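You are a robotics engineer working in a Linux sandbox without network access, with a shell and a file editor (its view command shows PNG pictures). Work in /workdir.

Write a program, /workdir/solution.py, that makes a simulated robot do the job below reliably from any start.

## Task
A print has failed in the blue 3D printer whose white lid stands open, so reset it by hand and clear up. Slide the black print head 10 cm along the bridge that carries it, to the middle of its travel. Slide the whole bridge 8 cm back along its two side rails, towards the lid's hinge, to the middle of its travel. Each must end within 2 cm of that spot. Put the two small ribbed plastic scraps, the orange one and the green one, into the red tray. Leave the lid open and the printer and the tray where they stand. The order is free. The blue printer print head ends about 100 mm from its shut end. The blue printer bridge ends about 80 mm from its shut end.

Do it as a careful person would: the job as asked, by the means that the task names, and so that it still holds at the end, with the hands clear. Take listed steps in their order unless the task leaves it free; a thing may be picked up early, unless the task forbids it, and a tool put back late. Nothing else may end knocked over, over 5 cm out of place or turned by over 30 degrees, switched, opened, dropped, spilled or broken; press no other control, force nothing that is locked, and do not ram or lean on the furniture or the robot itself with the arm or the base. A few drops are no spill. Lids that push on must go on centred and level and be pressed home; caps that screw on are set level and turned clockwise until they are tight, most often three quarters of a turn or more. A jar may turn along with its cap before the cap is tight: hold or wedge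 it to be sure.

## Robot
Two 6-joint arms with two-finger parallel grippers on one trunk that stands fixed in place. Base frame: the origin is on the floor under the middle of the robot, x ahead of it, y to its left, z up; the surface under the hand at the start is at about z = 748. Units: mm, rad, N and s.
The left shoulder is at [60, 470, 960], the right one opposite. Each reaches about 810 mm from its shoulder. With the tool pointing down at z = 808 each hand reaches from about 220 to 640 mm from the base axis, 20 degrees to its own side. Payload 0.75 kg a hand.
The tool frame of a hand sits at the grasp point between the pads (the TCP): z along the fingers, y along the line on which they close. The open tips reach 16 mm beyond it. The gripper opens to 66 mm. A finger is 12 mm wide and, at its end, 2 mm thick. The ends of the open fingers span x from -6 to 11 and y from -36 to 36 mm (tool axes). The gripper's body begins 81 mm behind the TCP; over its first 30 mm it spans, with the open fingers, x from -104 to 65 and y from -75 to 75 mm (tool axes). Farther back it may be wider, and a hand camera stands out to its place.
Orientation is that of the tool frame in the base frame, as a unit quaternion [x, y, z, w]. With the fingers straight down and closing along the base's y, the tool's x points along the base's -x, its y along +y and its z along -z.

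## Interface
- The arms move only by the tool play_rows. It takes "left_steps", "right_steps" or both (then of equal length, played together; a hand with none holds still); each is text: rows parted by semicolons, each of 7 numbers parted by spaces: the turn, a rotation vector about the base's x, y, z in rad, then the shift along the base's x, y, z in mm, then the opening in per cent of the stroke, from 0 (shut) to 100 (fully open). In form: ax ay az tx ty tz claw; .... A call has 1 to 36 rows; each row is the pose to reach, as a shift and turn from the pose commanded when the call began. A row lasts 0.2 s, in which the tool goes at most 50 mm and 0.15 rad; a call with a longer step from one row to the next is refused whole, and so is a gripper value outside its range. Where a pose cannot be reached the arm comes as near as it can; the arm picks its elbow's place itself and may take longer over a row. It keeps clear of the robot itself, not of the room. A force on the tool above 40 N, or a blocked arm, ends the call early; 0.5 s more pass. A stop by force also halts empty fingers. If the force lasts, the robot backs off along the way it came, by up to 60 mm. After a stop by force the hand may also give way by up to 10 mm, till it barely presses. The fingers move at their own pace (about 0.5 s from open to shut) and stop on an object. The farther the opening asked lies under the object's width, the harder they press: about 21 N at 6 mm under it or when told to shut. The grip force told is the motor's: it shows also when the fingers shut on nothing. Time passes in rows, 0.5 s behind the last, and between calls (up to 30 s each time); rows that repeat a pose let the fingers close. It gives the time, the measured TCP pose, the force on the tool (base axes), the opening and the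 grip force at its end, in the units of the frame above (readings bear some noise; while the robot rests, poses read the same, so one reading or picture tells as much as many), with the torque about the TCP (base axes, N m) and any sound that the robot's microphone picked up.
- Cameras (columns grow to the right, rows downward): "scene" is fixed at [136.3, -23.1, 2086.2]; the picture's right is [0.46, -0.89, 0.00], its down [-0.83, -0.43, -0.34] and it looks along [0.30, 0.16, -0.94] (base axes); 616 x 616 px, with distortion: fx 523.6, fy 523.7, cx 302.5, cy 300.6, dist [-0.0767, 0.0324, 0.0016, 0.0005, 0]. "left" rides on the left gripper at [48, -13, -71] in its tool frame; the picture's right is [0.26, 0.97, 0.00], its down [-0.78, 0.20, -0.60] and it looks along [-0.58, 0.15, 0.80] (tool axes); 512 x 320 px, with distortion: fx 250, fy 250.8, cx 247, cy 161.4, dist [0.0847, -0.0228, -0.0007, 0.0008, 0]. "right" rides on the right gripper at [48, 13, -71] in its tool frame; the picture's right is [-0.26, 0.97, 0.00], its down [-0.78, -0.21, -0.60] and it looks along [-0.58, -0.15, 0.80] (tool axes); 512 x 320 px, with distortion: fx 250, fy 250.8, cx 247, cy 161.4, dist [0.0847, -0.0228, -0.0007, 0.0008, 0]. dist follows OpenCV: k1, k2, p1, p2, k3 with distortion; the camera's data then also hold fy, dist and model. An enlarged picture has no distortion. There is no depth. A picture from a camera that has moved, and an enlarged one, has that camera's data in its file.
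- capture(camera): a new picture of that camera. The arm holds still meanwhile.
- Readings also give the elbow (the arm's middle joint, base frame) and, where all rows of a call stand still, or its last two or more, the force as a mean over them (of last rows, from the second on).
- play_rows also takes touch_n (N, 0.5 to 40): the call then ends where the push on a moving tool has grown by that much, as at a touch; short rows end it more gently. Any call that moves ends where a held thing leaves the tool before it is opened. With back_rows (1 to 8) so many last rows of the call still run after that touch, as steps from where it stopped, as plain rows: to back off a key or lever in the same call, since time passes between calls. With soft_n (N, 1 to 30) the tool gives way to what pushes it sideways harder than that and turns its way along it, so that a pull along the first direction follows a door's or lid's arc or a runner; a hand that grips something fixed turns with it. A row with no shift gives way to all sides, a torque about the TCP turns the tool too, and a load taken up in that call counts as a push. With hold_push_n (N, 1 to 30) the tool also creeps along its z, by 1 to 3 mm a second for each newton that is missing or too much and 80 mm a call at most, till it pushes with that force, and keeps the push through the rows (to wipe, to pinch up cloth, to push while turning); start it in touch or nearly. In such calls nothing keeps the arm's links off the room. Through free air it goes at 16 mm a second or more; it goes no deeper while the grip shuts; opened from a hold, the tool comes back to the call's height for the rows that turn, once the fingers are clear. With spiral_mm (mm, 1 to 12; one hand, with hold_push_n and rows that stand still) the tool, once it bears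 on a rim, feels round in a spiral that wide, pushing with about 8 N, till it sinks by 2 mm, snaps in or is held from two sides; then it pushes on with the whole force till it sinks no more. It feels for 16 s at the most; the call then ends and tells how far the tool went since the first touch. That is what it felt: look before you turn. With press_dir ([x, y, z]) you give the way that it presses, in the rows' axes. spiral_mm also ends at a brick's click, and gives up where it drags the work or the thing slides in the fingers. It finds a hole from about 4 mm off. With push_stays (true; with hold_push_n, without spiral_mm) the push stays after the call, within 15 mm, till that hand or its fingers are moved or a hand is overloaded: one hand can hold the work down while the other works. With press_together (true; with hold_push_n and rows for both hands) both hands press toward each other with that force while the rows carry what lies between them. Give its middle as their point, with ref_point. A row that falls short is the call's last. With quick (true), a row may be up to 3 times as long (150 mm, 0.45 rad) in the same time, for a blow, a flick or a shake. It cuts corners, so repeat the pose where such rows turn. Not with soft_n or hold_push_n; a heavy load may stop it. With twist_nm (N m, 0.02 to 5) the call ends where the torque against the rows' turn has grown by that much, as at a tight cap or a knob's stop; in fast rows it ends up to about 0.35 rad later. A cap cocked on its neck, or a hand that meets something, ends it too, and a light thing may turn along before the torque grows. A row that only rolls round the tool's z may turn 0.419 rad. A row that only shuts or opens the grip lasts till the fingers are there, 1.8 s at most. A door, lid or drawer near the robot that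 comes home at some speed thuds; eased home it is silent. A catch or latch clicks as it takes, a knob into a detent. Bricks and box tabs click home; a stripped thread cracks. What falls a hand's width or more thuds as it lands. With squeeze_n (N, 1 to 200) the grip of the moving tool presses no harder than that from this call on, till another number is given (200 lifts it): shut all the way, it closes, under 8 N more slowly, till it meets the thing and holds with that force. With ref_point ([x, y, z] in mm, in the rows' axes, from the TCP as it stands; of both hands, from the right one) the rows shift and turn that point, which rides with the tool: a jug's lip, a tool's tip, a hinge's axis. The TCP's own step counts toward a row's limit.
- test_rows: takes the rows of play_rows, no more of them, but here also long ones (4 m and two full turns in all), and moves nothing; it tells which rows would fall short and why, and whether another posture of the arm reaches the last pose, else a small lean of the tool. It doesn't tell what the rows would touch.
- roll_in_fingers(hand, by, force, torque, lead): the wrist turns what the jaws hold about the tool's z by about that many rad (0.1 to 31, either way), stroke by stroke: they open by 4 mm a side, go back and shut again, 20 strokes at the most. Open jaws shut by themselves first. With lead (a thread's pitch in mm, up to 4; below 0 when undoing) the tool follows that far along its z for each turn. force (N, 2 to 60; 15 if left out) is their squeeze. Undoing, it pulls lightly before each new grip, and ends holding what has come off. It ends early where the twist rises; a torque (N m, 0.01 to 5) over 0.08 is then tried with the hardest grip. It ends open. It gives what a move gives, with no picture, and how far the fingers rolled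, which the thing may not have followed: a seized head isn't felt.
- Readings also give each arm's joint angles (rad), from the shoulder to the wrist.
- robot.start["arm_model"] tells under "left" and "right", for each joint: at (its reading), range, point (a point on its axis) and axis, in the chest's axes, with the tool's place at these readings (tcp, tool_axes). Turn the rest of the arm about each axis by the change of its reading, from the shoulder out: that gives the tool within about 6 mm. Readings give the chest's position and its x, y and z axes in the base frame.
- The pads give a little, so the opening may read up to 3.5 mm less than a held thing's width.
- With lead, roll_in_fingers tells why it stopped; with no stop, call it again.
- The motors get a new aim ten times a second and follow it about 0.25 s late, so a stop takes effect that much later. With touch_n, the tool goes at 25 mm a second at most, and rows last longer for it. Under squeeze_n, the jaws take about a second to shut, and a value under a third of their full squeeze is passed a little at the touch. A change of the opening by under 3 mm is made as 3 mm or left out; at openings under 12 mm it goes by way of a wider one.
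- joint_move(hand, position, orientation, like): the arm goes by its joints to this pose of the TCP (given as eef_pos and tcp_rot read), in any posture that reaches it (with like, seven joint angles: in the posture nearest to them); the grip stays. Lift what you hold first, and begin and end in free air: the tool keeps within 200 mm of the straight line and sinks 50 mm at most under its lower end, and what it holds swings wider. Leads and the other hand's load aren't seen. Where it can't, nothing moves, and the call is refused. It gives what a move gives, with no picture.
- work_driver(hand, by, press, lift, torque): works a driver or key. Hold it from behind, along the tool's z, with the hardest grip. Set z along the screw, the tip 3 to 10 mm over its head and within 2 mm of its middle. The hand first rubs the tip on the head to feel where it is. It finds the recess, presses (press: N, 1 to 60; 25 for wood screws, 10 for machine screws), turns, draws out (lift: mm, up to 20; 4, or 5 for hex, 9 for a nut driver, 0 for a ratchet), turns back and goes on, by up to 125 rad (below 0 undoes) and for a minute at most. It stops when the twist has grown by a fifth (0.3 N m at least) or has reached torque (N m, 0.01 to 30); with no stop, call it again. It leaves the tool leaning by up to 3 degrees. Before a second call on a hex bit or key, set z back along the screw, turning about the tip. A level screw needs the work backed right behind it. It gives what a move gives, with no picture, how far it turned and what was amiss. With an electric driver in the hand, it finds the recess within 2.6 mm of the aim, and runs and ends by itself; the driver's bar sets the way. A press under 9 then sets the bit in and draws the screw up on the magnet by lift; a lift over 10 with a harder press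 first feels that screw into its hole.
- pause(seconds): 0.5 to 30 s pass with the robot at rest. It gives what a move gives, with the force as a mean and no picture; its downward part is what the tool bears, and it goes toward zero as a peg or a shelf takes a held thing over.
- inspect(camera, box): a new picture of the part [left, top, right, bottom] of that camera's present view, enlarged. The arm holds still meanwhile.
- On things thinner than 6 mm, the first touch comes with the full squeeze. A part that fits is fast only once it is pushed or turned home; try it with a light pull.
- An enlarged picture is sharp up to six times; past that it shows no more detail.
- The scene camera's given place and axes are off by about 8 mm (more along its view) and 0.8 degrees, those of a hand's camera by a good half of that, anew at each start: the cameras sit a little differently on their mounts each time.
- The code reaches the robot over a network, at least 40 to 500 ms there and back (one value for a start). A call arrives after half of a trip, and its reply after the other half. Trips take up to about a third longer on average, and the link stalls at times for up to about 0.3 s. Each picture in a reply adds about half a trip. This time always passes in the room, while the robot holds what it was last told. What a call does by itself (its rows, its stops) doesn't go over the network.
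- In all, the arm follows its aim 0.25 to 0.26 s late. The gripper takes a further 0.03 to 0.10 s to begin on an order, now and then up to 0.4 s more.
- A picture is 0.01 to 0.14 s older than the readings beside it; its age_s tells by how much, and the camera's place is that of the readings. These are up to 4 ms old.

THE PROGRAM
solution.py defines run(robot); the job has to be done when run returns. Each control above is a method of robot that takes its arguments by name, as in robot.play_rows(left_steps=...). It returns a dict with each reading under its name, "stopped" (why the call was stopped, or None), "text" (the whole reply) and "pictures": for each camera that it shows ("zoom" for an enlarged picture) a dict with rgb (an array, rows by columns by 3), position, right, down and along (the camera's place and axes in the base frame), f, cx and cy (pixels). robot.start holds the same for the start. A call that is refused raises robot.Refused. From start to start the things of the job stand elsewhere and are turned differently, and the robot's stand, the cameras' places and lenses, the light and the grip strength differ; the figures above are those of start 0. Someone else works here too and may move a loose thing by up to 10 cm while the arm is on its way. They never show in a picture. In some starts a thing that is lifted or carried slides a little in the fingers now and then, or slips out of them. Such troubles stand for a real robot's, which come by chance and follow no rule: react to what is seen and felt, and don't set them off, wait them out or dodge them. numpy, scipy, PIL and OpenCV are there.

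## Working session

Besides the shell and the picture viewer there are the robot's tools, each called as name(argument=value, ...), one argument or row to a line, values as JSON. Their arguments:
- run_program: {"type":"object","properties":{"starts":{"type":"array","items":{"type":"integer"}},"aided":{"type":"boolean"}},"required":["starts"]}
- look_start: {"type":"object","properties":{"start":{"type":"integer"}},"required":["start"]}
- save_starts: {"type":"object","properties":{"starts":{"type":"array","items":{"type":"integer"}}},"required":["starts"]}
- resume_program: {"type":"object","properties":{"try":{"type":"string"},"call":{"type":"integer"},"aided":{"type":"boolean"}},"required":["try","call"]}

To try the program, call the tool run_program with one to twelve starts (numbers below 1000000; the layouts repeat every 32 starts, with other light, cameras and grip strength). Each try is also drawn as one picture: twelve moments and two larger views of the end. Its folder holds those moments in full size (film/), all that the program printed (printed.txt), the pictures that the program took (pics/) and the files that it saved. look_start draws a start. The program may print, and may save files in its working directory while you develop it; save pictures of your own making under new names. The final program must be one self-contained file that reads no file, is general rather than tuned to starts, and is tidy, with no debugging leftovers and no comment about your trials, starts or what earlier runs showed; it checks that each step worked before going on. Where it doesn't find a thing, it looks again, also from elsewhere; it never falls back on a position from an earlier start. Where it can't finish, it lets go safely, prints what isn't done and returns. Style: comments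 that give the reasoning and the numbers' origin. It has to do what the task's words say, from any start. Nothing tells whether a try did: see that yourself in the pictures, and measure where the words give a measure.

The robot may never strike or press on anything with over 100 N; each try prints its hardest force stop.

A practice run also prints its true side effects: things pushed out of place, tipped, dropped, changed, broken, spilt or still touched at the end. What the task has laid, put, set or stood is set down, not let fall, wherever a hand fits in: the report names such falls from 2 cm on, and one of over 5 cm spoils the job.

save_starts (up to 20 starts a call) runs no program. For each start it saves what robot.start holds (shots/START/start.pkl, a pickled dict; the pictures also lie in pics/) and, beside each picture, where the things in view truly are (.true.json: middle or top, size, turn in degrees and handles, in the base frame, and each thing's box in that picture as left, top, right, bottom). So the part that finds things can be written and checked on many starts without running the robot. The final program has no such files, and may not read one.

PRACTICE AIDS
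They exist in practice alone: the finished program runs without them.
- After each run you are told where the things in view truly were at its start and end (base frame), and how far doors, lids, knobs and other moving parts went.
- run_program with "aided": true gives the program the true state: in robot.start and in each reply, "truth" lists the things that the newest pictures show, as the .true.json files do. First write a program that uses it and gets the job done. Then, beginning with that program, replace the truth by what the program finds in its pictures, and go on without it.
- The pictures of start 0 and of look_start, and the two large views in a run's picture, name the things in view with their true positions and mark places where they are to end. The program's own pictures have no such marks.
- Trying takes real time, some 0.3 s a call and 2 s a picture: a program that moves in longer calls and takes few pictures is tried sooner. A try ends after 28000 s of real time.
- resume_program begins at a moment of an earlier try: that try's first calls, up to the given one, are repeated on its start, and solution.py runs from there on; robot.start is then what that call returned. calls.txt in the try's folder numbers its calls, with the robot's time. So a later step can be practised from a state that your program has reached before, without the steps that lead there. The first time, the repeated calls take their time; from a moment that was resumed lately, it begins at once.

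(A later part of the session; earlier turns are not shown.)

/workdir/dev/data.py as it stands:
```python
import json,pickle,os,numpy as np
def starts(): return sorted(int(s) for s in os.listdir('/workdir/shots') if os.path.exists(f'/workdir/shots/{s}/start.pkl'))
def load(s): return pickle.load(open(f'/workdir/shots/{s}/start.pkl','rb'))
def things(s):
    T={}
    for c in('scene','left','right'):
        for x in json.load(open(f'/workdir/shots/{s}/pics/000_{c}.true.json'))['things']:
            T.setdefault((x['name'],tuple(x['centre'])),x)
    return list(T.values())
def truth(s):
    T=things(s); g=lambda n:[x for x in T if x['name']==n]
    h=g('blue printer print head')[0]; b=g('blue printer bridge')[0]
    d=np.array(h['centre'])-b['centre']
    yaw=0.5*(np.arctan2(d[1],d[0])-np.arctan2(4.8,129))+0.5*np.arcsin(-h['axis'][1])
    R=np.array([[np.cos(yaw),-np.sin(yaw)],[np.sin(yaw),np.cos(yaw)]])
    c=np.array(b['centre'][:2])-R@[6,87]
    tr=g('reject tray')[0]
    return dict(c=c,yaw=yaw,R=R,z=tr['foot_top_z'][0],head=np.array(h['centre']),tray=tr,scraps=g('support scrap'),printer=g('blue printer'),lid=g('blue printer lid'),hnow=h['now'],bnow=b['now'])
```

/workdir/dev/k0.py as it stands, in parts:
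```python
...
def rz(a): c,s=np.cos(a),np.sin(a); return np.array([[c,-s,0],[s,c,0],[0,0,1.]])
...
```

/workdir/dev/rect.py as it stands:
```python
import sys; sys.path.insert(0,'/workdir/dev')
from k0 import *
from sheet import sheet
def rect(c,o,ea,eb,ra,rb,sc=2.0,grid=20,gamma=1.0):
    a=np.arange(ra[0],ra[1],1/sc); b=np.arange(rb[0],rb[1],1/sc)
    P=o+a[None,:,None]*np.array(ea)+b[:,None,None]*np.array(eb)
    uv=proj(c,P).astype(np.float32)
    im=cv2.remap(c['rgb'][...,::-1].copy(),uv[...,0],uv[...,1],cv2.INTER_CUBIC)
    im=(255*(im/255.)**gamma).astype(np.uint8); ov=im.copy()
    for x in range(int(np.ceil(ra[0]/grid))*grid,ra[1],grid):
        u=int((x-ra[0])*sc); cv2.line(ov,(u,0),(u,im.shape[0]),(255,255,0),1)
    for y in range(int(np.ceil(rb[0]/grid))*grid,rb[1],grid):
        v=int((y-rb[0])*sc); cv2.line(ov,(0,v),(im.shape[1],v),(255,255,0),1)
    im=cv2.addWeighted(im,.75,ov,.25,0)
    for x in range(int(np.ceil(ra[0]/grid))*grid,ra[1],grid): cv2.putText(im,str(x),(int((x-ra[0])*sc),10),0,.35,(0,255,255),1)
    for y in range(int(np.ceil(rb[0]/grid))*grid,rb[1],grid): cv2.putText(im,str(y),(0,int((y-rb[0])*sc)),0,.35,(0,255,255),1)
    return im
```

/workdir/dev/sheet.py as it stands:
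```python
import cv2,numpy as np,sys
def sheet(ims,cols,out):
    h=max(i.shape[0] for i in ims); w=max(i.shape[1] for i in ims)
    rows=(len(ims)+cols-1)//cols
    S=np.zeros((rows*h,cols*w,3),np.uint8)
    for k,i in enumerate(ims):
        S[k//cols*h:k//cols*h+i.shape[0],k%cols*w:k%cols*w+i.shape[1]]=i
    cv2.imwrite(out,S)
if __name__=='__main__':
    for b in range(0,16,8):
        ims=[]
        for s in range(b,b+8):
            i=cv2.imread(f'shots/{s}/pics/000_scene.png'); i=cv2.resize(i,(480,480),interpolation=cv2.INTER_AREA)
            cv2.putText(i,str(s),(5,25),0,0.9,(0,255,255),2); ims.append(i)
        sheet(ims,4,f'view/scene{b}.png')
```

```bash
cd /workdir; for d in $(ls -d runs/* | sort | tail -1); do sed -E 's/ +/ /g; s/\. / /g; s/\.\]/]/g' $d/printed.txt; done
```

```text
cmd [ 687 -470 837] err [-7.4 0.4 -4.3] [0.2 0.6 0.1] fk [ 0.4 -0.2 0.7] F [-16.7, -0.3, 3.4] w 66.0 
at t7.9 [-7 0 -4] [ 0 -14 37 -12] [-17 -0 3] 
pause t11.7 [-7 1 -5] [ 0 -12 37 -12] [-17 -0 3] 
still t13.5 [-7 1 -5] [ 0 -12 37 -12] [-18 1 4] 
down t15.4 [-4 0 -5] [ 0 -3 21 -11] [-8 1 5] 
pause t19.2 [-4 0 -6] [ 0 -1 21 -11] [-10 -0 5] 
up20 t20.7 [-10 1 -29] [ 0 36 23 -19] [10 1 -8] 
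up20 t22.1 [-12 1 -33] [ 0 38 31 -17] [-2 0 -9] 
up20 t23.5 [-11 1 -34] [ 0 40 32 -19] [-2 0 -8] 
up20 t25.0 [-10 1 -34] [ 0 40 29 -18] [-3 0 -8] 
up20 t26.5 [-10 1 -35] [ 0 33 45 -27] [-3 -1 -8] 
pause t30.3 [-10 1 -35] [ 0 33 45 -27] [-3 -0 -9] 
still t33.1 [-10 1 -35] [ 0 33 45 -27] [-2 -0 -9] 
down10 t34.4 [ -8 1 -24] [ 0 21 33 -16] [ 9 0 -2] 
down10 t35.6 [ -4 1 -12] [ 0 8 22 -13] [ 9 -0 2] 
down10 t36.8 [-3 0 -3] [ -2 -6 23 -16] [7 1 5] 
down10 t38.0 [-3 -0 -0] [ -2 -11 23 -12] [5 1 5] 
down10 t39.2 [-3 -0 -1] [ -2 -9 22 -12] [3 1 6] 
downfast t40.4 [-4 -0 1] [ -2 -17 30 -15] [5 0 6] 
upfast t41.8 [ -9 0 -34] [ -2 37 35 -24] [-1 1 -8] 
downslow t48.6 [-3 -0 -2] [ -2 -8 21 -15] [ 4 -0 5] 
upslow t55.5 [ -9 0 -35] [ -2 38 31 -20] [-2 0 -8] 
left t56.9 [ -9 -2 -34] [ -5 37 32 -19] [ 2 -1 -9] 
right t58.3 [ -8 2 -34] [ 2 38 26 -17] [11 0 -7] 
cmd [ 218 1058 1069] err [ 0.4 -3.6 -3.9] [-0.6 0.8 0.3] fk [-0.5 -0.2 0.3] F [-2.6, -10.5, -0.1] w 66.0 
at t66.0 [-3 -1 -4] [-7 -6 16 5] [-11 -0 -0] 
pause t70.0 [-3 -1 -3] [-7 -6 16 1] [-9 -0 0] 
still t71.8 [-3 -1 -3] [-7 -6 16 1] [-9 -0 1] 
down t73.6 [-3 -0 2] [ -5 -11 10 3] [3 0 7] 
pause t77.4 [-3 -0 1] [ -5 -11 12 1] [2 0 7] 
up20 t78.8 [ -4 0 -11] [-5 -0 27 -8] [-16 -1 -5] 
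up20 t80.2 [ -3 1 -17] [ -3 6 32 -10] [-12 -0 -7] 
up20 t81.7 [ -1 0 -15] [-3 8 25 -8] [-15 -0 -8] 
up20 t83.1 [ -1 1 -11] [-3 4 20 -5] [-18 1 -8] 
up20 t84.5 [-2 1 -6] [-3 -4 21 -5] [-22 -0 -10] 
pause t88.3 [-2 1 -5] [-3 -4 18 -3] [-23 -0 -9] 
still t91.1 [-2 1 -5] [-3 -4 18 -3] [-23 -0 -11] 
down10 t92.3 [-1 1 -4] [-3 2 4 3] [7 0 8] 
down10 t93.5 [-0 1 -6] [-3 6 3 6] [10 1 6] 
down10 t94.8 [-0 1 -8] [-3 8 6 5] [12 1 7] 
down10 t96.0 [ 0 0 -8] [-3 10 4 4] [10 0 6] 
down10 t97.2 [-0 0 -7] [-3 10 3 5] [10 1 6] 
downfast t98.4 [-3 -0 1] [ -5 -11 12 5] [ 4 -0 6] 
upfast t99.8 [ -2 0 -12] [ -5 -4 40 -18] [-18 -1 -9] 
downslow t106.7 [-1 0 0] [-3 -4 5 3] [ 3 -0 6] 
upslow t113.5 [ -1 0 -14] [ -5 3 32 -11] [-16 -1 -10] 
left t114.9 [-2 -0 -8] [-5 -6 25 -6] [-20 -2 -11] 
right t116.3 [-1 1 -7] [-2 3 12 2] [-4 0 -1] 
 
```

```bash
cd /workdir; cp runs/007_start0/o.pkl dev/e2_0.pkl; python3 - <<'E'
import sys; sys.path.insert(0,'dev')
from rect import *
T,sc,out=pickle.load(open('dev/e2_0.pkl','rb'))
ims=[]
for k,o in enumerate(out):
    if k in(1,2,3,4,6,7,12,13,14,15,17,18,19,21,23,27):
        im=cv2.resize(o[5]['rgb'][...,::-1],(448,280),interpolation=cv2.INTER_AREA); cv2.putText(im,'%d %s'%(k,o[0]),(5,270),0,.6,(0,255,255),1); ims.append(im)
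sheet(ims,4,'view/a.png')
E
```

```text
(no output)
```

View /workdir/view/a.png

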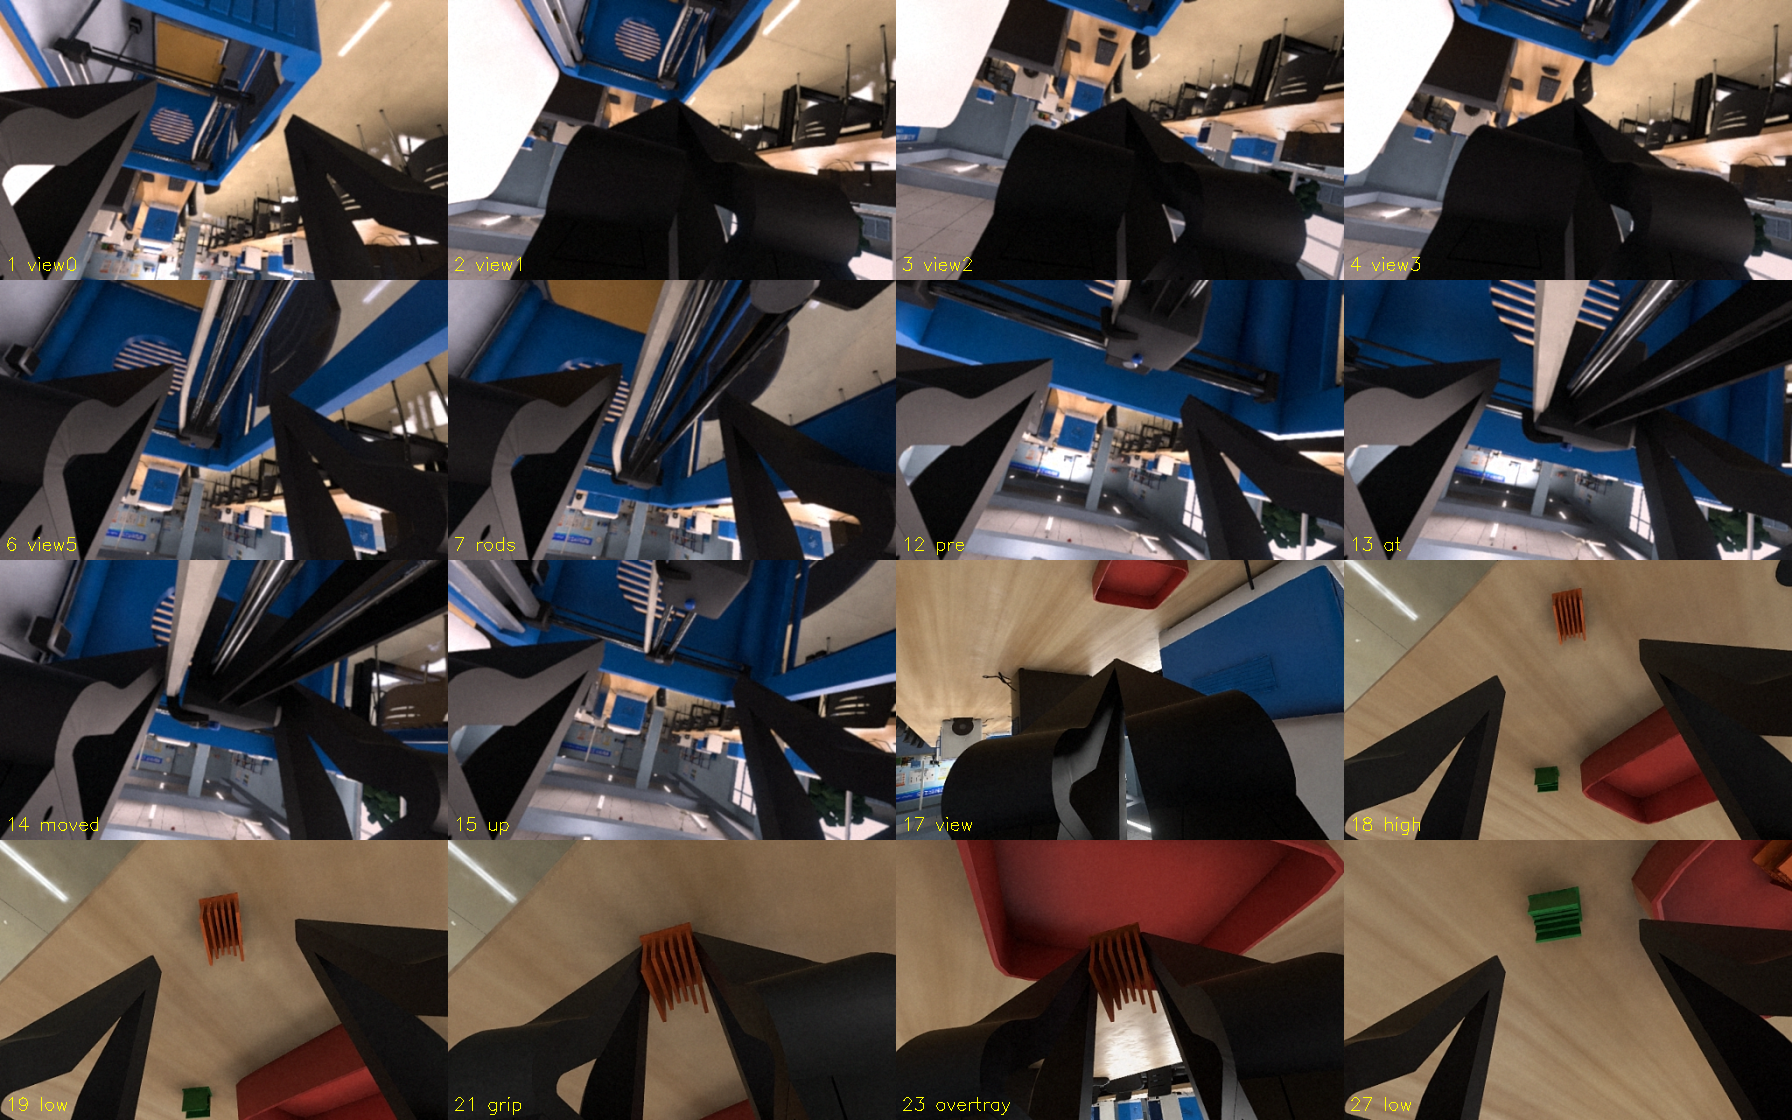

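```bash
cd /workdir; cat > dev/colstats.py <<'E'
import sys; sys.path.insert(0,'dev')
from rect import *
from data import *
def chroma(rgb):
    L=np.log(cv2.GaussianBlur(rgb.astype(np.float32),(0,0),0.7)+8); return L[...,0]-L[...,1],L[...,1]-L[...,2]
rows=[]
for s in starts():
    c=load(s)['pictures']['scene']; a,b=chroma(c['rgb'])
    T=json.load(open(f'shots/{s}/pics/000_scene.true.json'))['things']; r={}
    for t in T:
        if t['name'] in('support scrap','reject tray'):
            l,u,rr,d=t['box']; A=a[u:d,l:rr].ravel(); B=b[u:d,l:rr].ravel()
            wa,wb=np.median(a[u-8:d+8,l-8:rr+8]),np.median(b[u-8:d+8,l-8:rr+8])
            if t['name']=='reject tray': k=A>np.percentile(A,50); r['tray']=(np.median(A[k]),np.median(B[k]))
            elif A.mean()<wa: k=A<np.percentile(A,35); r['green']=(np.median(A[k]),np.median(B[k])); r['wood']=(wa,wb)
            else: k=A>np.percentile(A,65); r['orange']=(np.median(A[k]),np.median(B[k]))
    k=(a+b<-0.8); r['blue']=(np.median(a[k]),np.median(b[k]))
    if len(r)<5: print(s,r.keys()); continue
    rows.append([r[n] for n in('wood','orange','tray','green','blue')])
X=np.array(rows); np.set_printoptions(precision=2,suppress=True)
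for i,n in enumerate(('wood','orange','tray','green','blue')): print(n,np.percentile(X[:,i,0],[0,10,50,90,100]),np.percentile(X[:,i,1],[0,10,50,90,100]))
for n,D in(('orange-wood',X[:,1]-X[:,0]),('tray-wood',X[:,2]-X[:,0]),('orange-tray',X[:,1]-X[:,2]),('green-wood',X[:,3]-X[:,0])): print(n,np.percentile(D[:,0],[0,10,50,90,100]),np.percentile(D[:,1],[0,10,50,90,100]))
E
python3 dev/colstats.py; python3 - <<'E'
import sys; sys.path.insert(0,'/workdir/dev')
from rect import *
from data import *
ims=[]
for s in(61,62):
    t=truth(s)['tray']; Rt=rz(np.radians(t['yaw'])); c=load(s)['pictures']['scene']; o=np.array(t['centre'])-[0,0,20]
    d=Rt.T@(c['position']-o); k=int(abs(d[1])>abs(d[0])); n=Rt[:,k]*np.sign(d[k])
    ims.append(rect(c,o+n*(89.5,70)[k],Rt[:,1-k],[0,0,-1],(-120,120),(-70,30),3,grid=10))
sheet(ims,2,'/workdir/view/a.png')
E
```

```text
wood [0.08 0.12 0.21 0.35 0.41] [0.08 0.13 0.34 0.61 0.69]
orange [0.57 0.65 0.75 0.87 0.95] [0.21 0.46 0.69 0.94 1.16]
tray [0.81 0.87 0.96 1.11 1.22] [-0.19 -0.09  0.09  0.3   0.42]
green [-0.88 -0.84 -0.7  -0.54 -0.25] [0.42 0.5  0.62 0.77 0.88]
blue [-1.3  -1.04 -0.79 -0.69 -0.62] [-0.64 -0.59 -0.52 -0.46 -0.38]
orange-wood [0.31 0.43 0.52 0.65 0.72] [-0.18  0.02  0.35  0.54  0.9 ]
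tray-wood [0.47 0.63 0.75 0.9  1.  ] [-0.78 -0.51 -0.29 -0.05  0.12]
orange-tray [-0.42 -0.32 -0.22 -0.12 -0.05] [0.27 0.4  0.58 0.83 1.03]
green-wood [-1.21 -1.05 -0.91 -0.76 -0.43] [-0.08  0.05  0.28  0.46  0.63]
```

View /workdir/view/a.png

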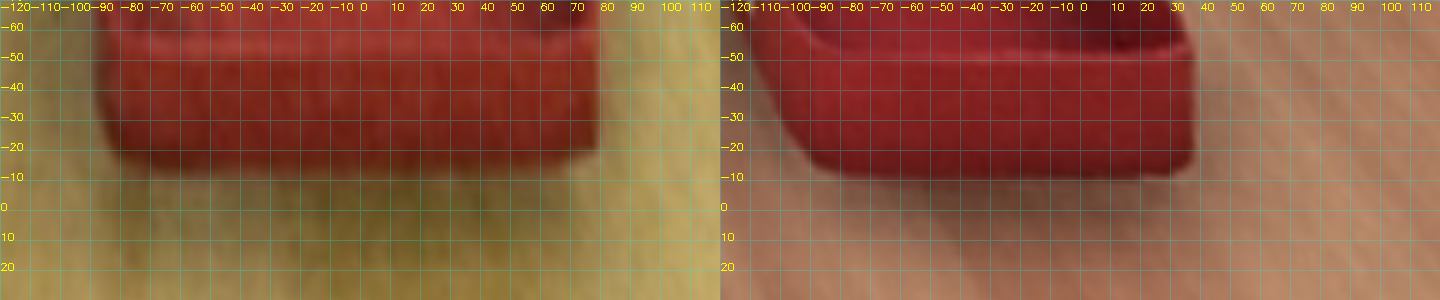

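```bash
cd /workdir; mkdir -p src; cat > src/p1.py <<'E'
"""Reset the blue printer by hand and put the two scraps into the red tray.

The scene camera tells roughly where things stand. Its place and the arms' readings are both
off by more than a grip allows, so the hand's own camera guides each last approach and checks
each result. Arm paths are planned against a model of the printer, its lid and the tray.
Units are mm, rad and N.
"""
import copy
import itertools

import cv2
import numpy as np
from scipy.spatial.transform import Rotation

UP = np.array([0.0, 0.0, 1.0])


class Trouble(Exception):
    """A step cannot be done, or did not work."""


def turn(axis, angle):
    """Rotation matrix about base axis 0, 1 or 2; an array of angles gives a stack."""
    angle = np.asarray(angle, float)
    i, j = (axis + 1) % 3, (axis + 2) % 3
    matrix = np.zeros(angle.shape + (3, 3))
    matrix[..., axis, axis] = 1
    matrix[..., i, i] = matrix[..., j, j] = np.cos(angle)
    matrix[..., j, i], matrix[..., i, j] = np.sin(angle), -np.sin(angle)
    return matrix


def from_rotvec(vector):
    return Rotation.from_rotvec(vector).as_matrix()


def to_rotvec(matrix):
    return Rotation.from_matrix(matrix).as_rotvec()


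def length(vector):
    return np.linalg.norm(vector, axis=-1)


def box_corners(low, high):
    return np.array(list(itertools.product(*zip(low, high))), float)


# ---------------------------------------------------------------------------------------------
# The things. Sizes were measured in enlarged pictures. The printer's frame lies on the table
# under its middle: x runs along the bridge away from the robot, y from the hinge to the door.

TABLE_Z = 748.0                     # given, to within about 1 cm


class Place:
    """Where an upright thing stands (x, y, z of its foot, and yaw), with the covariance."""

    def __init__(self, pose, spread=(30.0, 30.0, 7.0, 0.1)):
        self.pose = np.array(pose, float)
        self.covariance = np.diag(np.square(spread))

    @property
    def foot(self):
        return self.pose[:3]

    @property
    def yaw(self):
        return self.pose[3]

    @property
    def axes(self):
        return turn(2, self.yaw)

    def to_base(self, points):
        return np.asarray(points, float) @ self.axes.T + self.foot

    def to_local(self, points):
        return (np.asarray(points, float) - self.foot) @ self.axes


class Prism:
    """An upright box with rounded corners."""

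    def __init__(self, size, radius, low, high):
        self.half, self.low, self.high = np.array(size) / 2, low, high
        angles = np.radians(np.add.outer([0, 90, 180, 270], [0, 30, 60, 90]))
        centres = np.array([[1, 1], [-1, 1], [-1, -1], [1, -1]]) * (self.half - radius)
        arcs = radius * np.stack([np.cos(angles), np.sin(angles)], -1)
        ring = (centres[:, None] + arcs).reshape(-1, 2)
        self.bottom, self.top = (np.c_[ring, np.full(len(ring), z)] for z in (low, high))
        self.corners = np.vstack([self.bottom, self.top])

    def outline(self, eye, spacing):
        """Points on the edges that bound the prism as seen from eye, and the edges' directions."""
        n = len(self.top)
        normals = np.cross(np.roll(self.top, -1, 0) - self.top, UP)
        facing = np.sum(normals * (eye - self.top), 1) > 0
        edges = []
        for i in range(n):
            if facing[i] != (eye[2] > self.high):
                edges.append((self.top[i], self.top[(i + 1) % n]))
            if facing[i]:
                edges.append((self.bottom[i], self.bottom[(i + 1) % n]))
            if facing[i] != facing[i - 1]:
                edges.append((self.bottom[i], self.top[i]))
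        return sample_edges(edges, spacing)


def sample_edges(edges, spacing):
    points, directions = [], []
    for start, end in np.asarray(edges, float):
        count = max(1, round(length(end - start) / spacing))
        points.extend(start + np.outer((np.arange(count) + 0.5) / count, end - start))
        directions.extend([(end - start) / length(end - start)] * count)
    return np.array(points), np.array(directions)


PRINTER = Prism((440.0, 320.0), 20.0, 60.0, 360.0)      # the blue housing over its white base
WALL = 12.0
LID_HINGE = np.array([0.0, -162.0, 361.0])
LID_AXES = turn(0, np.radians(100))                     # it stands open by 100 degrees
LID_BOX = (-222.0, 0.0, 0.0), (222.0, 335.0, 42.0)      # from the hinge, in the lid's axes
LID_CORNERS = box_corners(*LID_BOX) @ LID_AXES.T + LID_HINGE

HEAD_GOAL = np.array([35.0, 11.5])      # the head's middle with both slides at mid travel
HEAD_TRAVEL = np.array([100.0, 80.0])   # from there to the slides' ends, as the task says
HEAD_HALF, HEAD_TOP = 20.0, 348.0       # a square block, 12 mm under the rim
ROD_Z = 331.0                           # the two rods of the bridge

TRAY = Prism((179.0, 140.0), 20.0, 0.0, 40.0)
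TRAY_FLOOR = 4.0                        # also the thickness of its walls
SCRAP_SIZE = np.array([32.0, 22.0, 15.0])   # varies by some percent
E
cat > src/p2.py <<'E'


# ---------------------------------------------------------------------------------------------
# Seeing

# One open finger in tool axes, y counted outwards from its pad: a wedge that widens backwards.
FINGER = np.array([[-3, 0, 16], [9, 0, 16], [9, 1, 16], [21.5, 15, -20], [-16.5, 15, -20],
                   [33, 0, -52], [33, 27, -52], [-28, 0, -50], [-28, 27, -50]], float)
FULL_OPENING = 66.0


class View:
    """An undistorted picture, its camera, and how far that camera may be from its given pose."""

    def __init__(self, picture, pivot=None, shift=np.zeros(3)):
        self.eye = np.array(picture["position"], float) + shift
        axes = np.column_stack([picture[name] for name in ("right", "down", "along")])
        self.axes = Rotation.from_matrix(axes).as_matrix()
        self.focal = np.array([picture["f"], picture.get("fy", picture["f"])], float)
        self.centre = np.array([picture["cx"], picture["cy"]], float)
        # Given errors: the scene camera's about itself, a hand's about its TCP (the pivot).
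        self.pivot = self.eye if pivot is None else pivot
        self.spread = np.repeat([8.0, 0.011] if pivot is None else [5.0, 0.06], 3)
        rgb = np.asarray(picture["rgb"], np.float32)
        self.clear = np.ones(rgb.shape[:2], bool)       # pixels that show the room
        if picture.get("dist") is not None:
            lens = np.diag([*self.focal, 1.0])
            lens[:2, 2] = self.centre
            maps = cv2.initUndistortRectifyMap(lens, np.array(picture["dist"], float), None, lens,
                                               rgb.shape[1::-1], cv2.CV_32FC1)
            self.clear = cv2.remap(np.uint8(self.clear), *maps, cv2.INTER_NEAREST) > 0
            rgb = cv2.remap(rgb, *maps, cv2.INTER_LINEAR, borderMode=cv2.BORDER_REPLICATE)
        self.rgb = cv2.GaussianBlur(rgb, (0, 0), 0.7)
        # Log ratios of the channels ignore brightness; the 8 calms the grain of dark pixels.
        logs = np.log(self.rgb + 8)
        self.redness, self.yellowness = logs[..., 0] - logs[..., 1], logs[..., 1] - logs[..., 2]
        # The housing's blue is over 2.7 times its red; tinted greys stay under 1.6 times.
        self.blue = (self.redness + self.yellowness < -0.6) & (self.yellowness < -0.15)

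    def moved(self, change):
        """This view with the camera shifted by change[:3] and turned by change[3:]."""
        view, rotation = copy.copy(self), from_rotvec(change[3:])
        view.pivot = self.pivot + change[:3]
        view.eye = view.pivot + rotation @ (self.eye - self.pivot)
        view.axes = rotation @ self.axes
        return view

    def depth(self, points):
        return (points - self.eye) @ self.axes[:, 2]

    def project(self, points):
        """Pixels of points; those behind the camera land far outside the picture."""
        local = (points - self.eye) @ self.axes
        return self.centre + self.focal * local[..., :2] / np.maximum(local[..., 2:], 3.0)

    def on_level(self, pixels, z):
        """Where the pixels' rays meet the level z; very far off if they never do."""
        flat = (np.asarray(pixels, float) - self.centre) / self.focal
        rays = flat @ self.axes[:, :2].T + self.axes[:, 2]
        return self.eye + rays * (z - self.eye[2]) / np.minimum(rays[..., 2:], -1e-3)

    def cover(self, points, grow=0):
        """Mask of the convex body with these corners, grown by some pixels."""
        depth = self.depth(points) - 10
        front, back = depth > 0, depth <= 0
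        mask = np.zeros(self.clear.shape, np.uint8)
        if front.any():
            # Cut the body just before the lens, or corners behind it would project wrongly.
            share = (depth[front, None] / (depth[front, None] - depth[back]))[..., None]
            cuts = points[front, None] * (1 - share) + points[back] * share
            pixels = self.project(np.vstack([points[front], cuts.reshape(-1, 3)]))
            hull = cv2.convexHull(np.int32(np.round(pixels)))
            cv2.fillConvexPoly(mask, hull, 1)
            if grow:
                cv2.polylines(mask, [hull], True, 1, 2 * int(grow))
        return mask > 0


def lookup(image, pixels):
    """Interpolated values of an image at an array of pixels; 0 outside it."""
    grid = np.float32(pixels).reshape(len(pixels), -1, 2)
    values = cv2.remap(np.float32(image), grid, None, cv2.INTER_LINEAR)
    return values.reshape(pixels.shape[:-1] + image.shape[2:])


def edge_normals(view, points, directions, inside):
    """Pixels of edge points, and unit normals in the picture that point away from inside."""
    pixels = view.project(points)
    normals = (view.project(points + directions) - pixels)[..., ::-1] * [1, -1]
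    inwards = view.project(points + 0.01 * (inside - points)) - pixels
    normals *= -np.sign(np.sum(normals * inwards, -1, keepdims=True))
    return pixels, normals / (length(normals)[..., None] + 1e-9)


def find_edges(view, mask, seen, pixels, normals, reach):
    """Along each normal, where the mask ends for good. Gives offsets and which were found."""
    inner, outer = 3, 12
    steps = np.arange(-reach - inner, reach + outer + 1)
    lines = pixels[:, None] + steps[:, None] * normals[:, None]
    windows = [np.lib.stride_tricks.sliding_window_view(lookup(image, lines), inner + outer + 1, 1)
               for image in (mask & seen, seen)]
    outside = windows[0][..., inner + 1:]
    contrast = (windows[0][..., :inner].mean(-1)
                - 0.5 * outside[..., :inner].mean(-1) - 0.5 * outside.mean(-1))
    contrast *= windows[1][..., :2 * inner + 1].min(-1) > 0.99
    offsets = np.arange(-reach, reach + 1)
    best = np.argmax(contrast - 0.15 * np.abs(offsets) / reach, 1)
    found = contrast[np.arange(len(best)), best] > 0.6
    # A mask's border depends on its threshold; halfway between the two colours does not.
    across = offsets[best, None] + np.arange(-inner, inner + 1)
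    colours = lookup(view.rgb, pixels[:, None] + across[..., None] * normals[:, None])
    change = colours[:, :1] - colours[:, -1:]
    share = np.sum((colours - colours[:, -1:]) * change, -1) / (np.sum(change ** 2, -1) + 1e-6)
    return across[:, 0] - 0.5 + np.clip(share, 0, 1).sum(1), found


def fit_outline(view, prism, place, mask, seen):
    """Lays a prism's outline on the border of its mask, by moving both the thing and the camera,
    each as far as it is uncertain. Gives the better place and view, or None for a poor fit."""
    prior = np.zeros((10, 10))
    prior[:4, :4], prior[4:, 4:] = np.linalg.inv(place.covariance), np.diag(view.spread ** -2.0)
    middle = prism.corners.mean(0)
    distance = length(place.to_base(middle) - view.eye)
    doubt = np.hypot(np.sqrt(place.covariance[0, 0]), view.spread[0]) / distance
    widest = int(np.clip(2.2 * view.focal[0] * np.hypot(doubt, view.spread[3]), 12, 60))
    change = np.zeros(10)

    def state(values):
        return Place(place.pose + values[:4]), view.moved(values[4:])

    for reach in (widest, widest // 2, widest // 4 + 2, 5, 4):
        at, camera = state(change)
        points, directions = prism.outline(at.to_local(camera.eye), 6 * distance / view.focal[0])
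        pixels, normals = edge_normals(camera, at.to_base(points), directions @ at.axes.T,
                                       at.to_base(middle))
        ahead = camera.depth(at.to_base(points)) > 20
        offsets, found = find_edges(camera, mask, seen, pixels, normals, reach)
        found &= ahead
        if found.sum() < 12:
            return None
        expected = np.sum(ahead & (lookup(seen, pixels) > 0.99))
        targets = pixels + offsets[:, None] * normals

        def misses(values):
            at, camera = state(values)
            return np.sum((camera.project(at.to_base(points)) - targets) * normals, 1)[found]

        # Stray matches lose their weight step by step. Neighbouring points share their errors,
        # so each counts as uncertain by 2 px.
        for scale in np.geomspace(reach / 2, 1.2, 6):
            miss = misses(change)
            slopes = np.column_stack([misses(change + d) - miss for d in 1e-4 * np.eye(10)]) / 1e-4
            weighted = slopes.T / (1 + (miss / scale) ** 2) / 2.0 ** 2
            information = weighted @ slopes + prior
            change = change - np.linalg.solve(information, weighted @ miss + prior @ change)
    agreeing = np.sum(np.abs(misses(change)) < 2.0)
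    if agreeing < max(12, 0.4 * expected) or change @ prior @ change > 6.0 ** 2:
        return None
    at, camera = state(change)
    at.covariance = np.linalg.inv(information)[:4, :4]
    return at, camera


def best_cover(view, prism, gains, guesses):
    """The pose near one of the guesses at which the prism covers the most gain."""
    def gain(pose):
        return gains[view.cover(Place(pose).to_base(prism.corners))].sum()

    def climb(pose):
        best = gain(pose)
        for step in (24, 12, 6, 3):
            moves = np.diag([step, step, 0, step / length(prism.half)])[[0, 1, 3]]
            while True:
                tries = np.vstack([pose + moves, pose - moves])
                scores = [gain(other) for other in tries]
                if max(scores) <= best:
                    break
                best, pose = max(scores), tries[np.argmax(scores)]
        return best, pose

    leaders = sorted(np.array(guesses, float), key=gain)[-4:]
    return max(map(climb, leaders), key=lambda result: result[0])[1]


def fit_printer(view, printer):
    seen = view.clear & ~view.cover(printer.to_base(LID_CORNERS))
    return fit_outline(view, PRINTER, printer, view.blue, seen)


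def find_printer(view):
    """Searches the space before the robot for the smallest outline that holds all the blue."""
    guesses = itertools.product(range(400, 801, 80), range(-80, 801, 80), [TABLE_Z], [0.0])
    pose = best_cover(view, PRINTER, (view.blue - 0.15) * view.clear, list(guesses))
    return fit_printer(view, Place(pose))


def table_colours(view, printer):
    """Masks of the table behind the printer: where it can be seen, is red or orange, is green."""
    rows, columns = np.indices(view.clear.shape)
    spots = printer.to_local(view.on_level(np.stack([columns, rows], -1), printer.foot[2] + 15))
    seen = view.clear & (length(spots[..., :2] - [50, -450]) < 520)     # all that an arm reaches
    for corners in (PRINTER.corners * [1, 1, 1.2] - 72 * UP, LID_CORNERS):
        seen &= ~view.cover(printer.to_base(corners), 2)
    wood = seen & (spots[..., 0] > -220) & (view.redness > 0) & (view.redness < 0.55)
    # The tray and the orange scrap are redder than the wood by at least 0.45 and 0.35.
    wood_redness = np.median(view.redness[wood]) if wood.sum() > 200 else 0.3
    red = view.redness > max(wood_redness + 0.27, 0.42)
    green = (view.redness < -0.22) & (view.yellowness > 0.1)
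    return seen, red & seen, green & seen


def blobs(mask):
    """The pixels (column, row) of each connected patch of a mask, the largest first."""
    count, labels, stats, _ = cv2.connectedComponentsWithStats(np.uint8(mask))
    areas = stats[:, cv2.CC_STAT_AREA]
    order = [i for i in np.argsort(-areas) if i and areas[i] >= 12][:12]
    return [np.argwhere(labels == i)[:, ::-1] for i in order]


def find_tray(view, printer):
    """The tray's place and the view as corrected by it, or None."""
    seen, red, _ = table_colours(view, printer)
    for pixels in blobs(red)[:1]:
        middle = view.on_level(pixels.mean(0), printer.foot[2] + 20) - 20 * UP
        guesses = [[*(middle + [x, y, 0]), yaw] for x in (-40, 0, 40) for y in (-40, 0, 40)
                   for yaw in np.arange(0, np.pi, np.pi / 8)]
        tray = Place(best_cover(view, TRAY, 2.0 * red - seen, guesses), (20.0, 20.0, 4.0, 0.2))
        # A scrap would fill under a twentieth of the tray's outline.
        if len(pixels) > 0.12 * view.cover(tray.to_base(TRAY.corners)).sum():
            return fit_outline(view, TRAY, tray, red, seen)
    return None


class Scrap(Place):
    """A scrap as a box on one of its faces; size is along its own x and y, and upwards."""

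    def __init__(self, pose, size, scale, misfit):
        super().__init__(pose)
        self.size, self.scale, self.misfit = size, scale, misfit


def fit_scrap(view, pixels, level):
    """The box on this level whose outline is most like the patch's, by width in 24 directions."""
    directions = turn(2, np.arange(24) * np.pi / 12)[:, :2, 0]
    extent = np.max(pixels @ directions.T, 0) + 0.5
    fits = []
    # A scrap mostly lies on a broad face, so another one has to fit clearly better.
    for face, handicap in (([0, 1, 2], 1.0), ([0, 2, 1], 1.5), ([1, 2, 0], 2.0)):
        size = SCRAP_SIZE[face]
        middle = view.on_level(pixels.mean(0), level + size[2] / 2)
        for yaw in np.radians(np.arange(0, 180, 4)):
            corners = middle + box_corners(-size / 2, size / 2) @ turn(2, yaw).T
            model = np.max((view.project(corners) - view.project(middle)) @ directions.T, 0)
            terms = np.c_[directions, model]
            *pixel, scale = solution = np.linalg.lstsq(terms, extent, rcond=None)[0]
            misfit = handicap * np.std(terms @ solution - extent) / (scale * model.mean())
            foot = view.on_level(pixel, middle[2]) - size[2] / 2 * UP
            fits.append(Scrap([*foot, yaw], size, scale, misfit))
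    return min(fits, key=lambda scrap: scrap.misfit + 0.05 * abs(np.log(scrap.scale)))


def find_scrap(view, printer, tray, colour, level):
    """The scrap of this colour on the table outside the tray, or None."""
    _, red, green = table_colours(view, printer)
    mask = green if colour == "green" else red
    if tray is not None:
        inside = view.cover(tray.to_base(TRAY.corners), 2)
        if colour == "orange" and np.sum(red & inside) > 50:
            # The scrap is yellower than the tray by 0.27 or more.
            mask = mask & (view.yellowness > np.median(view.yellowness[red & inside]) + 0.1)
        mask = mask & ~inside
    mask = cv2.morphologyEx(np.uint8(mask), cv2.MORPH_CLOSE, np.ones((3, 3)))   # joins the ribs
    mask = cv2.morphologyEx(mask, cv2.MORPH_OPEN, np.ones((3, 3)))
    scraps = [fit_scrap(view, pixels, level) for pixels in blobs(mask)]
    scraps = [scrap for scrap in scraps if 0.6 < scrap.scale < 1.4 and scrap.misfit < 0.12]
    return min(scraps, key=lambda scrap: 4 * scrap.misfit + abs(np.log(scrap.scale)), default=None)


def mount_error(views, tool_poses):
    """How far a hand's camera sits from its given place, in tool axes: the shift that lays the
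    outline of the open fingertips on dark-to-light edges in all these views."""
    tip_far, tip_near, tip_outer, outer = FINGER[:4]
    edges = [(tip_far, tip_near), (tip_outer, (tip_outer + outer) / 2),
             (tip_far, 0.7 * tip_far + 0.3 * FINGER[7])]
    points, directions = sample_edges(edges, 2.0)

    def contrast(shifts):
        total = 0
        for view, (position, axes), side in ((v, p, s) for v, p in zip(views, tool_poses)
                                             for s in (-1, 1)):
            frame = (axes * [1, side, 1]).T
            tips = position + (points + [0, FULL_OPENING / 2, 0]) @ frame
            _, normals = edge_normals(view, tips, directions @ frame, tips.mean(0))
            pixels = view.project(tips - (shifts @ axes.T)[:, None])
            light = np.log(view.rgb.max(-1) + 8)
            step = lookup(light, pixels + 1.5 * normals) - lookup(light, pixels - 1.5 * normals)
            total = total + np.tanh(step).mean(1) / (2 * len(views))
        return total - 0.0003 * length(shifts) ** 2

    best = np.zeros(3)
    for steps in (np.arange(-10, 10.1, 1.0), np.arange(-1.5, 1.6, 0.25)):   # given: about 5 mm
        shifts = best + np.array(list(itertools.product(steps, repeat=3)))
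        best = shifts[np.argmax(contrast(shifts))]
    return best
E
cat > dev/t_scene.py <<'E'
import sys,time; sys.path.insert(0,'/workdir/dev')
from data import *
exec(open('/workdir/src/p1.py').read()+open('/workdir/src/p2.py').read())
np.set_printoptions(precision=1,suppress=True,linewidth=200)
wrap=lambda a,p=180:(a+p/2)%p-p/2
E=[];M=[]
for s in (map(int,sys.argv[1:]) if len(sys.argv)>1 else starts()):
    d=load(s); t=truth(s); t0=time.time()
    v=View(d['pictures']['scene']); r=find_printer(v)
    if r is None: print(s,'no printer'); continue
    P,v=r; e=[*(P.foot-[*t['c'],t['z']]),np.degrees(P.yaw-t['yaw'])]
    r=find_tray(v,P); T=None
    if r is None: print(s,'no tray'); e+=[np.nan]*3
    else: T=r[0]; v=r[1]; e+=[*(T.foot-t['tray']['centre'])[:2],wrap(np.degrees(T.yaw)-t['tray']['yaw'])]
    for col in('orange','green'):
        S=find_scrap(v,P,T,col,P.foot[2])
        if S is None: print(s,'no',col); e+=[np.nan]*4; continue
        x=min(t['scraps'],key=lambda x:length(S.foot-x['centre']))
        e+=[length((S.foot-x['centre'])[:2]),wrap(np.degrees(S.yaw)-x['yaw']),S.scale*10,S.misfit*100]
    E.append(e); e=np.array(e)
    if np.nanmax(np.abs(e[[0,1,4,5,7,11]]))>28 or abs(e[6])>5 or abs(e[3])>2: print(s,e,'%.1fs'%(time.time()-t0))
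    M.append(np.r_[tuple(mount_error([View(d['pictures'][h])],[(np.array(d[h+'_eef_pos']),Rotation.from_quat(d[h+'_tcp_rot']).as_matrix())]) for h in('left','right'))])
E=np.array(E); print('mean',np.nanmean(E,0)); print('std ',np.nanstd(E,0)); print('max ',np.nanmax(np.abs(E),0))
M=np.array(M); print('mount',M.mean(0),M.std(0),np.abs(M).max(0))
E
time python3 dev/t_scene.py
```

```text
2 [ 14.3 -20.4  -9.9   0.1  17.2 -30.1  -0.4  36.6  -5.    9.5   3.5  36.6  -5.    7.8   6.9] 0.3s
6 no green
6 [ 11.1   7.7  -9.7  -1.7  -2.5  36.9   2.7  22.8 -14.   10.    6.    nan   nan   nan   nan] 0.3s
11 [ -4.1 -22.8  -3.7  -0.9  -7.1 -30.8  -0.1  34.    0.    9.2   3.   32.5  -2.    8.6   4.8] 0.4s
19 no printer
21 [-20.5   4.5  -8.6  -0.3 -29.8   3.1   0.6  31.7  -6.    9.5   4.6  31.8  -7.    8.2   6.7] 0.3s
22 [-26.5   5.6   2.7  -0.9 -30.7   4.5  -0.6  32.1  -1.    7.8   2.6  32.8  -4.    7.3   7.2] 0.3s
25 no green
46 [ 9.2 28.2  0.9 -0.   5.6 31.1 -0.  31.8  3.   7.6  6.3 30.9 -4.   6.7  8.5] 0.3s
47 no orange
54 no orange
59 [ 12.3  33.5 -15.    0.  -11.3  21.7  -0.9  27.9   0.    7.4   7.1  24.2  -3.    7.8   5.6] 0.3s
61 [-28.1   0.3  -7.4   0.1 -24.   -2.7  -0.5  28.   17.    9.1   8.3  24.2 -14.    6.9   4.9] 0.3s
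62 [-23.3  14.6   0.6  -0.7 -20.1  12.6  -0.9  29.8 -12.    7.9   6.5  30.6   9.    7.6   8.1] 0.3s
75 [ -1.7 -19.2   0.9   0.6   0.2 -30.3   1.   36.8   0.    8.6   3.4  34.8 -10.    8.2   5.3] 0.3s
107 no printer
122 [  9.5 -18.8  -3.5   0.8  15.2 -23.8   0.3  32.7   8.    8.5   6.5  33.8  -1.    8.2   7. ] 0.3s
134 [-142.9   13.5   -5.4    8.2 -103.9  -51.9  -58.5  127.6   62.     7.8    5.3  105.9  -45.     7.6    8.9] 0.3s
mean [-5.2  3.7 -5.4  0.1 -5.3  0.6 -0.8 18.6  1.4  8.4  5.7 18.  -1.   7.8  6. ]
std  [19.9 11.6  5.2  1.1 16.1 15.7  7.1 16.3  9.2  0.7  1.6 14.1  7.9  0.7  1.4]
max  [142.9  33.5  15.4   8.2 103.9  51.9  58.5 127.6  62.   10.   10.  105.9  45.    9.7   8.9]
mount [-0.7 -0.5  2.3 -0.5  0.3  2.7] [4.4 3.3 4.2 4.2 3.  4.8] [10.  10.5 11.5 10.5 10.5 11. ]
real	0m30.701s
user	0m29.317s
sys	0m2.035s
```

```bash
cd /workdir; cat > dev/lib.py <<'E'
import sys,time,glob; sys.path.insert(0,'/workdir/dev')
from data import *
from sheet import sheet
exec(''.join(open(f).read() for f in sorted(glob.glob('/workdir/src/p?.py'))))
np.set_printoptions(precision=1,suppress=True,linewidth=200)
wrapd=lambda a,p=180:(a+p/2)%p-p/2
def img(v): return np.uint8(v.rgb[...,::-1]).copy()
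def dots(im,v,pts,col=(0,255,255),r=1):
    for u in v.project(pts):
        if np.abs(u).max()<5000: cv2.circle(im,(int(round(u[0])),int(round(u[1]))),r,col,-1)
    return im
def draw(im,v,prism,place,col=(0,255,255)):
    return dots(im,v,place.to_base(prism.outline(place.to_local(v.eye),10)[0]),col)
def label(im,t): cv2.putText(im,str(t),(5,im.shape[0]-8),0,.6,(0,255,255),1); return im
def tpose(d,h): return np.array(d[h+'_eef_pos']),Rotation.from_quat(d[h+'_tcp_rot']).as_matrix()
E
python3 - <<'E'
import sys; sys.path.insert(0,'/workdir/dev')
from lib import *
ims=[]
for s in(19,107,134):
    v=View(load(s)['pictures']['scene'])
    guesses = itertools.product(range(400, 801, 80), range(-80, 801, 80), [TABLE_Z], [0.0])
    pose = best_cover(v, PRINTER, (v.blue - 0.15) * v.clear, list(guesses)); t=truth(s); print(pose,t['c'],t['yaw'])
    im=img(v); im[v.blue]=(255,0,255); ims.append(cv2.resize(draw(im,v,PRINTER,Place(pose)),(450,450),interpolation=cv2.INTER_AREA))
sheet(ims,3,'view/a.png')
E
```

```text
[554. 402. 748.  -0.] [539.3 392.6] -0.06525052999168654
[621.  545.  748.    0.1] [597.9 550.8] 0.07932632683480491
[436.  572.  748.    0.2] [603.7 547.9] 0.031233465733592612
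```

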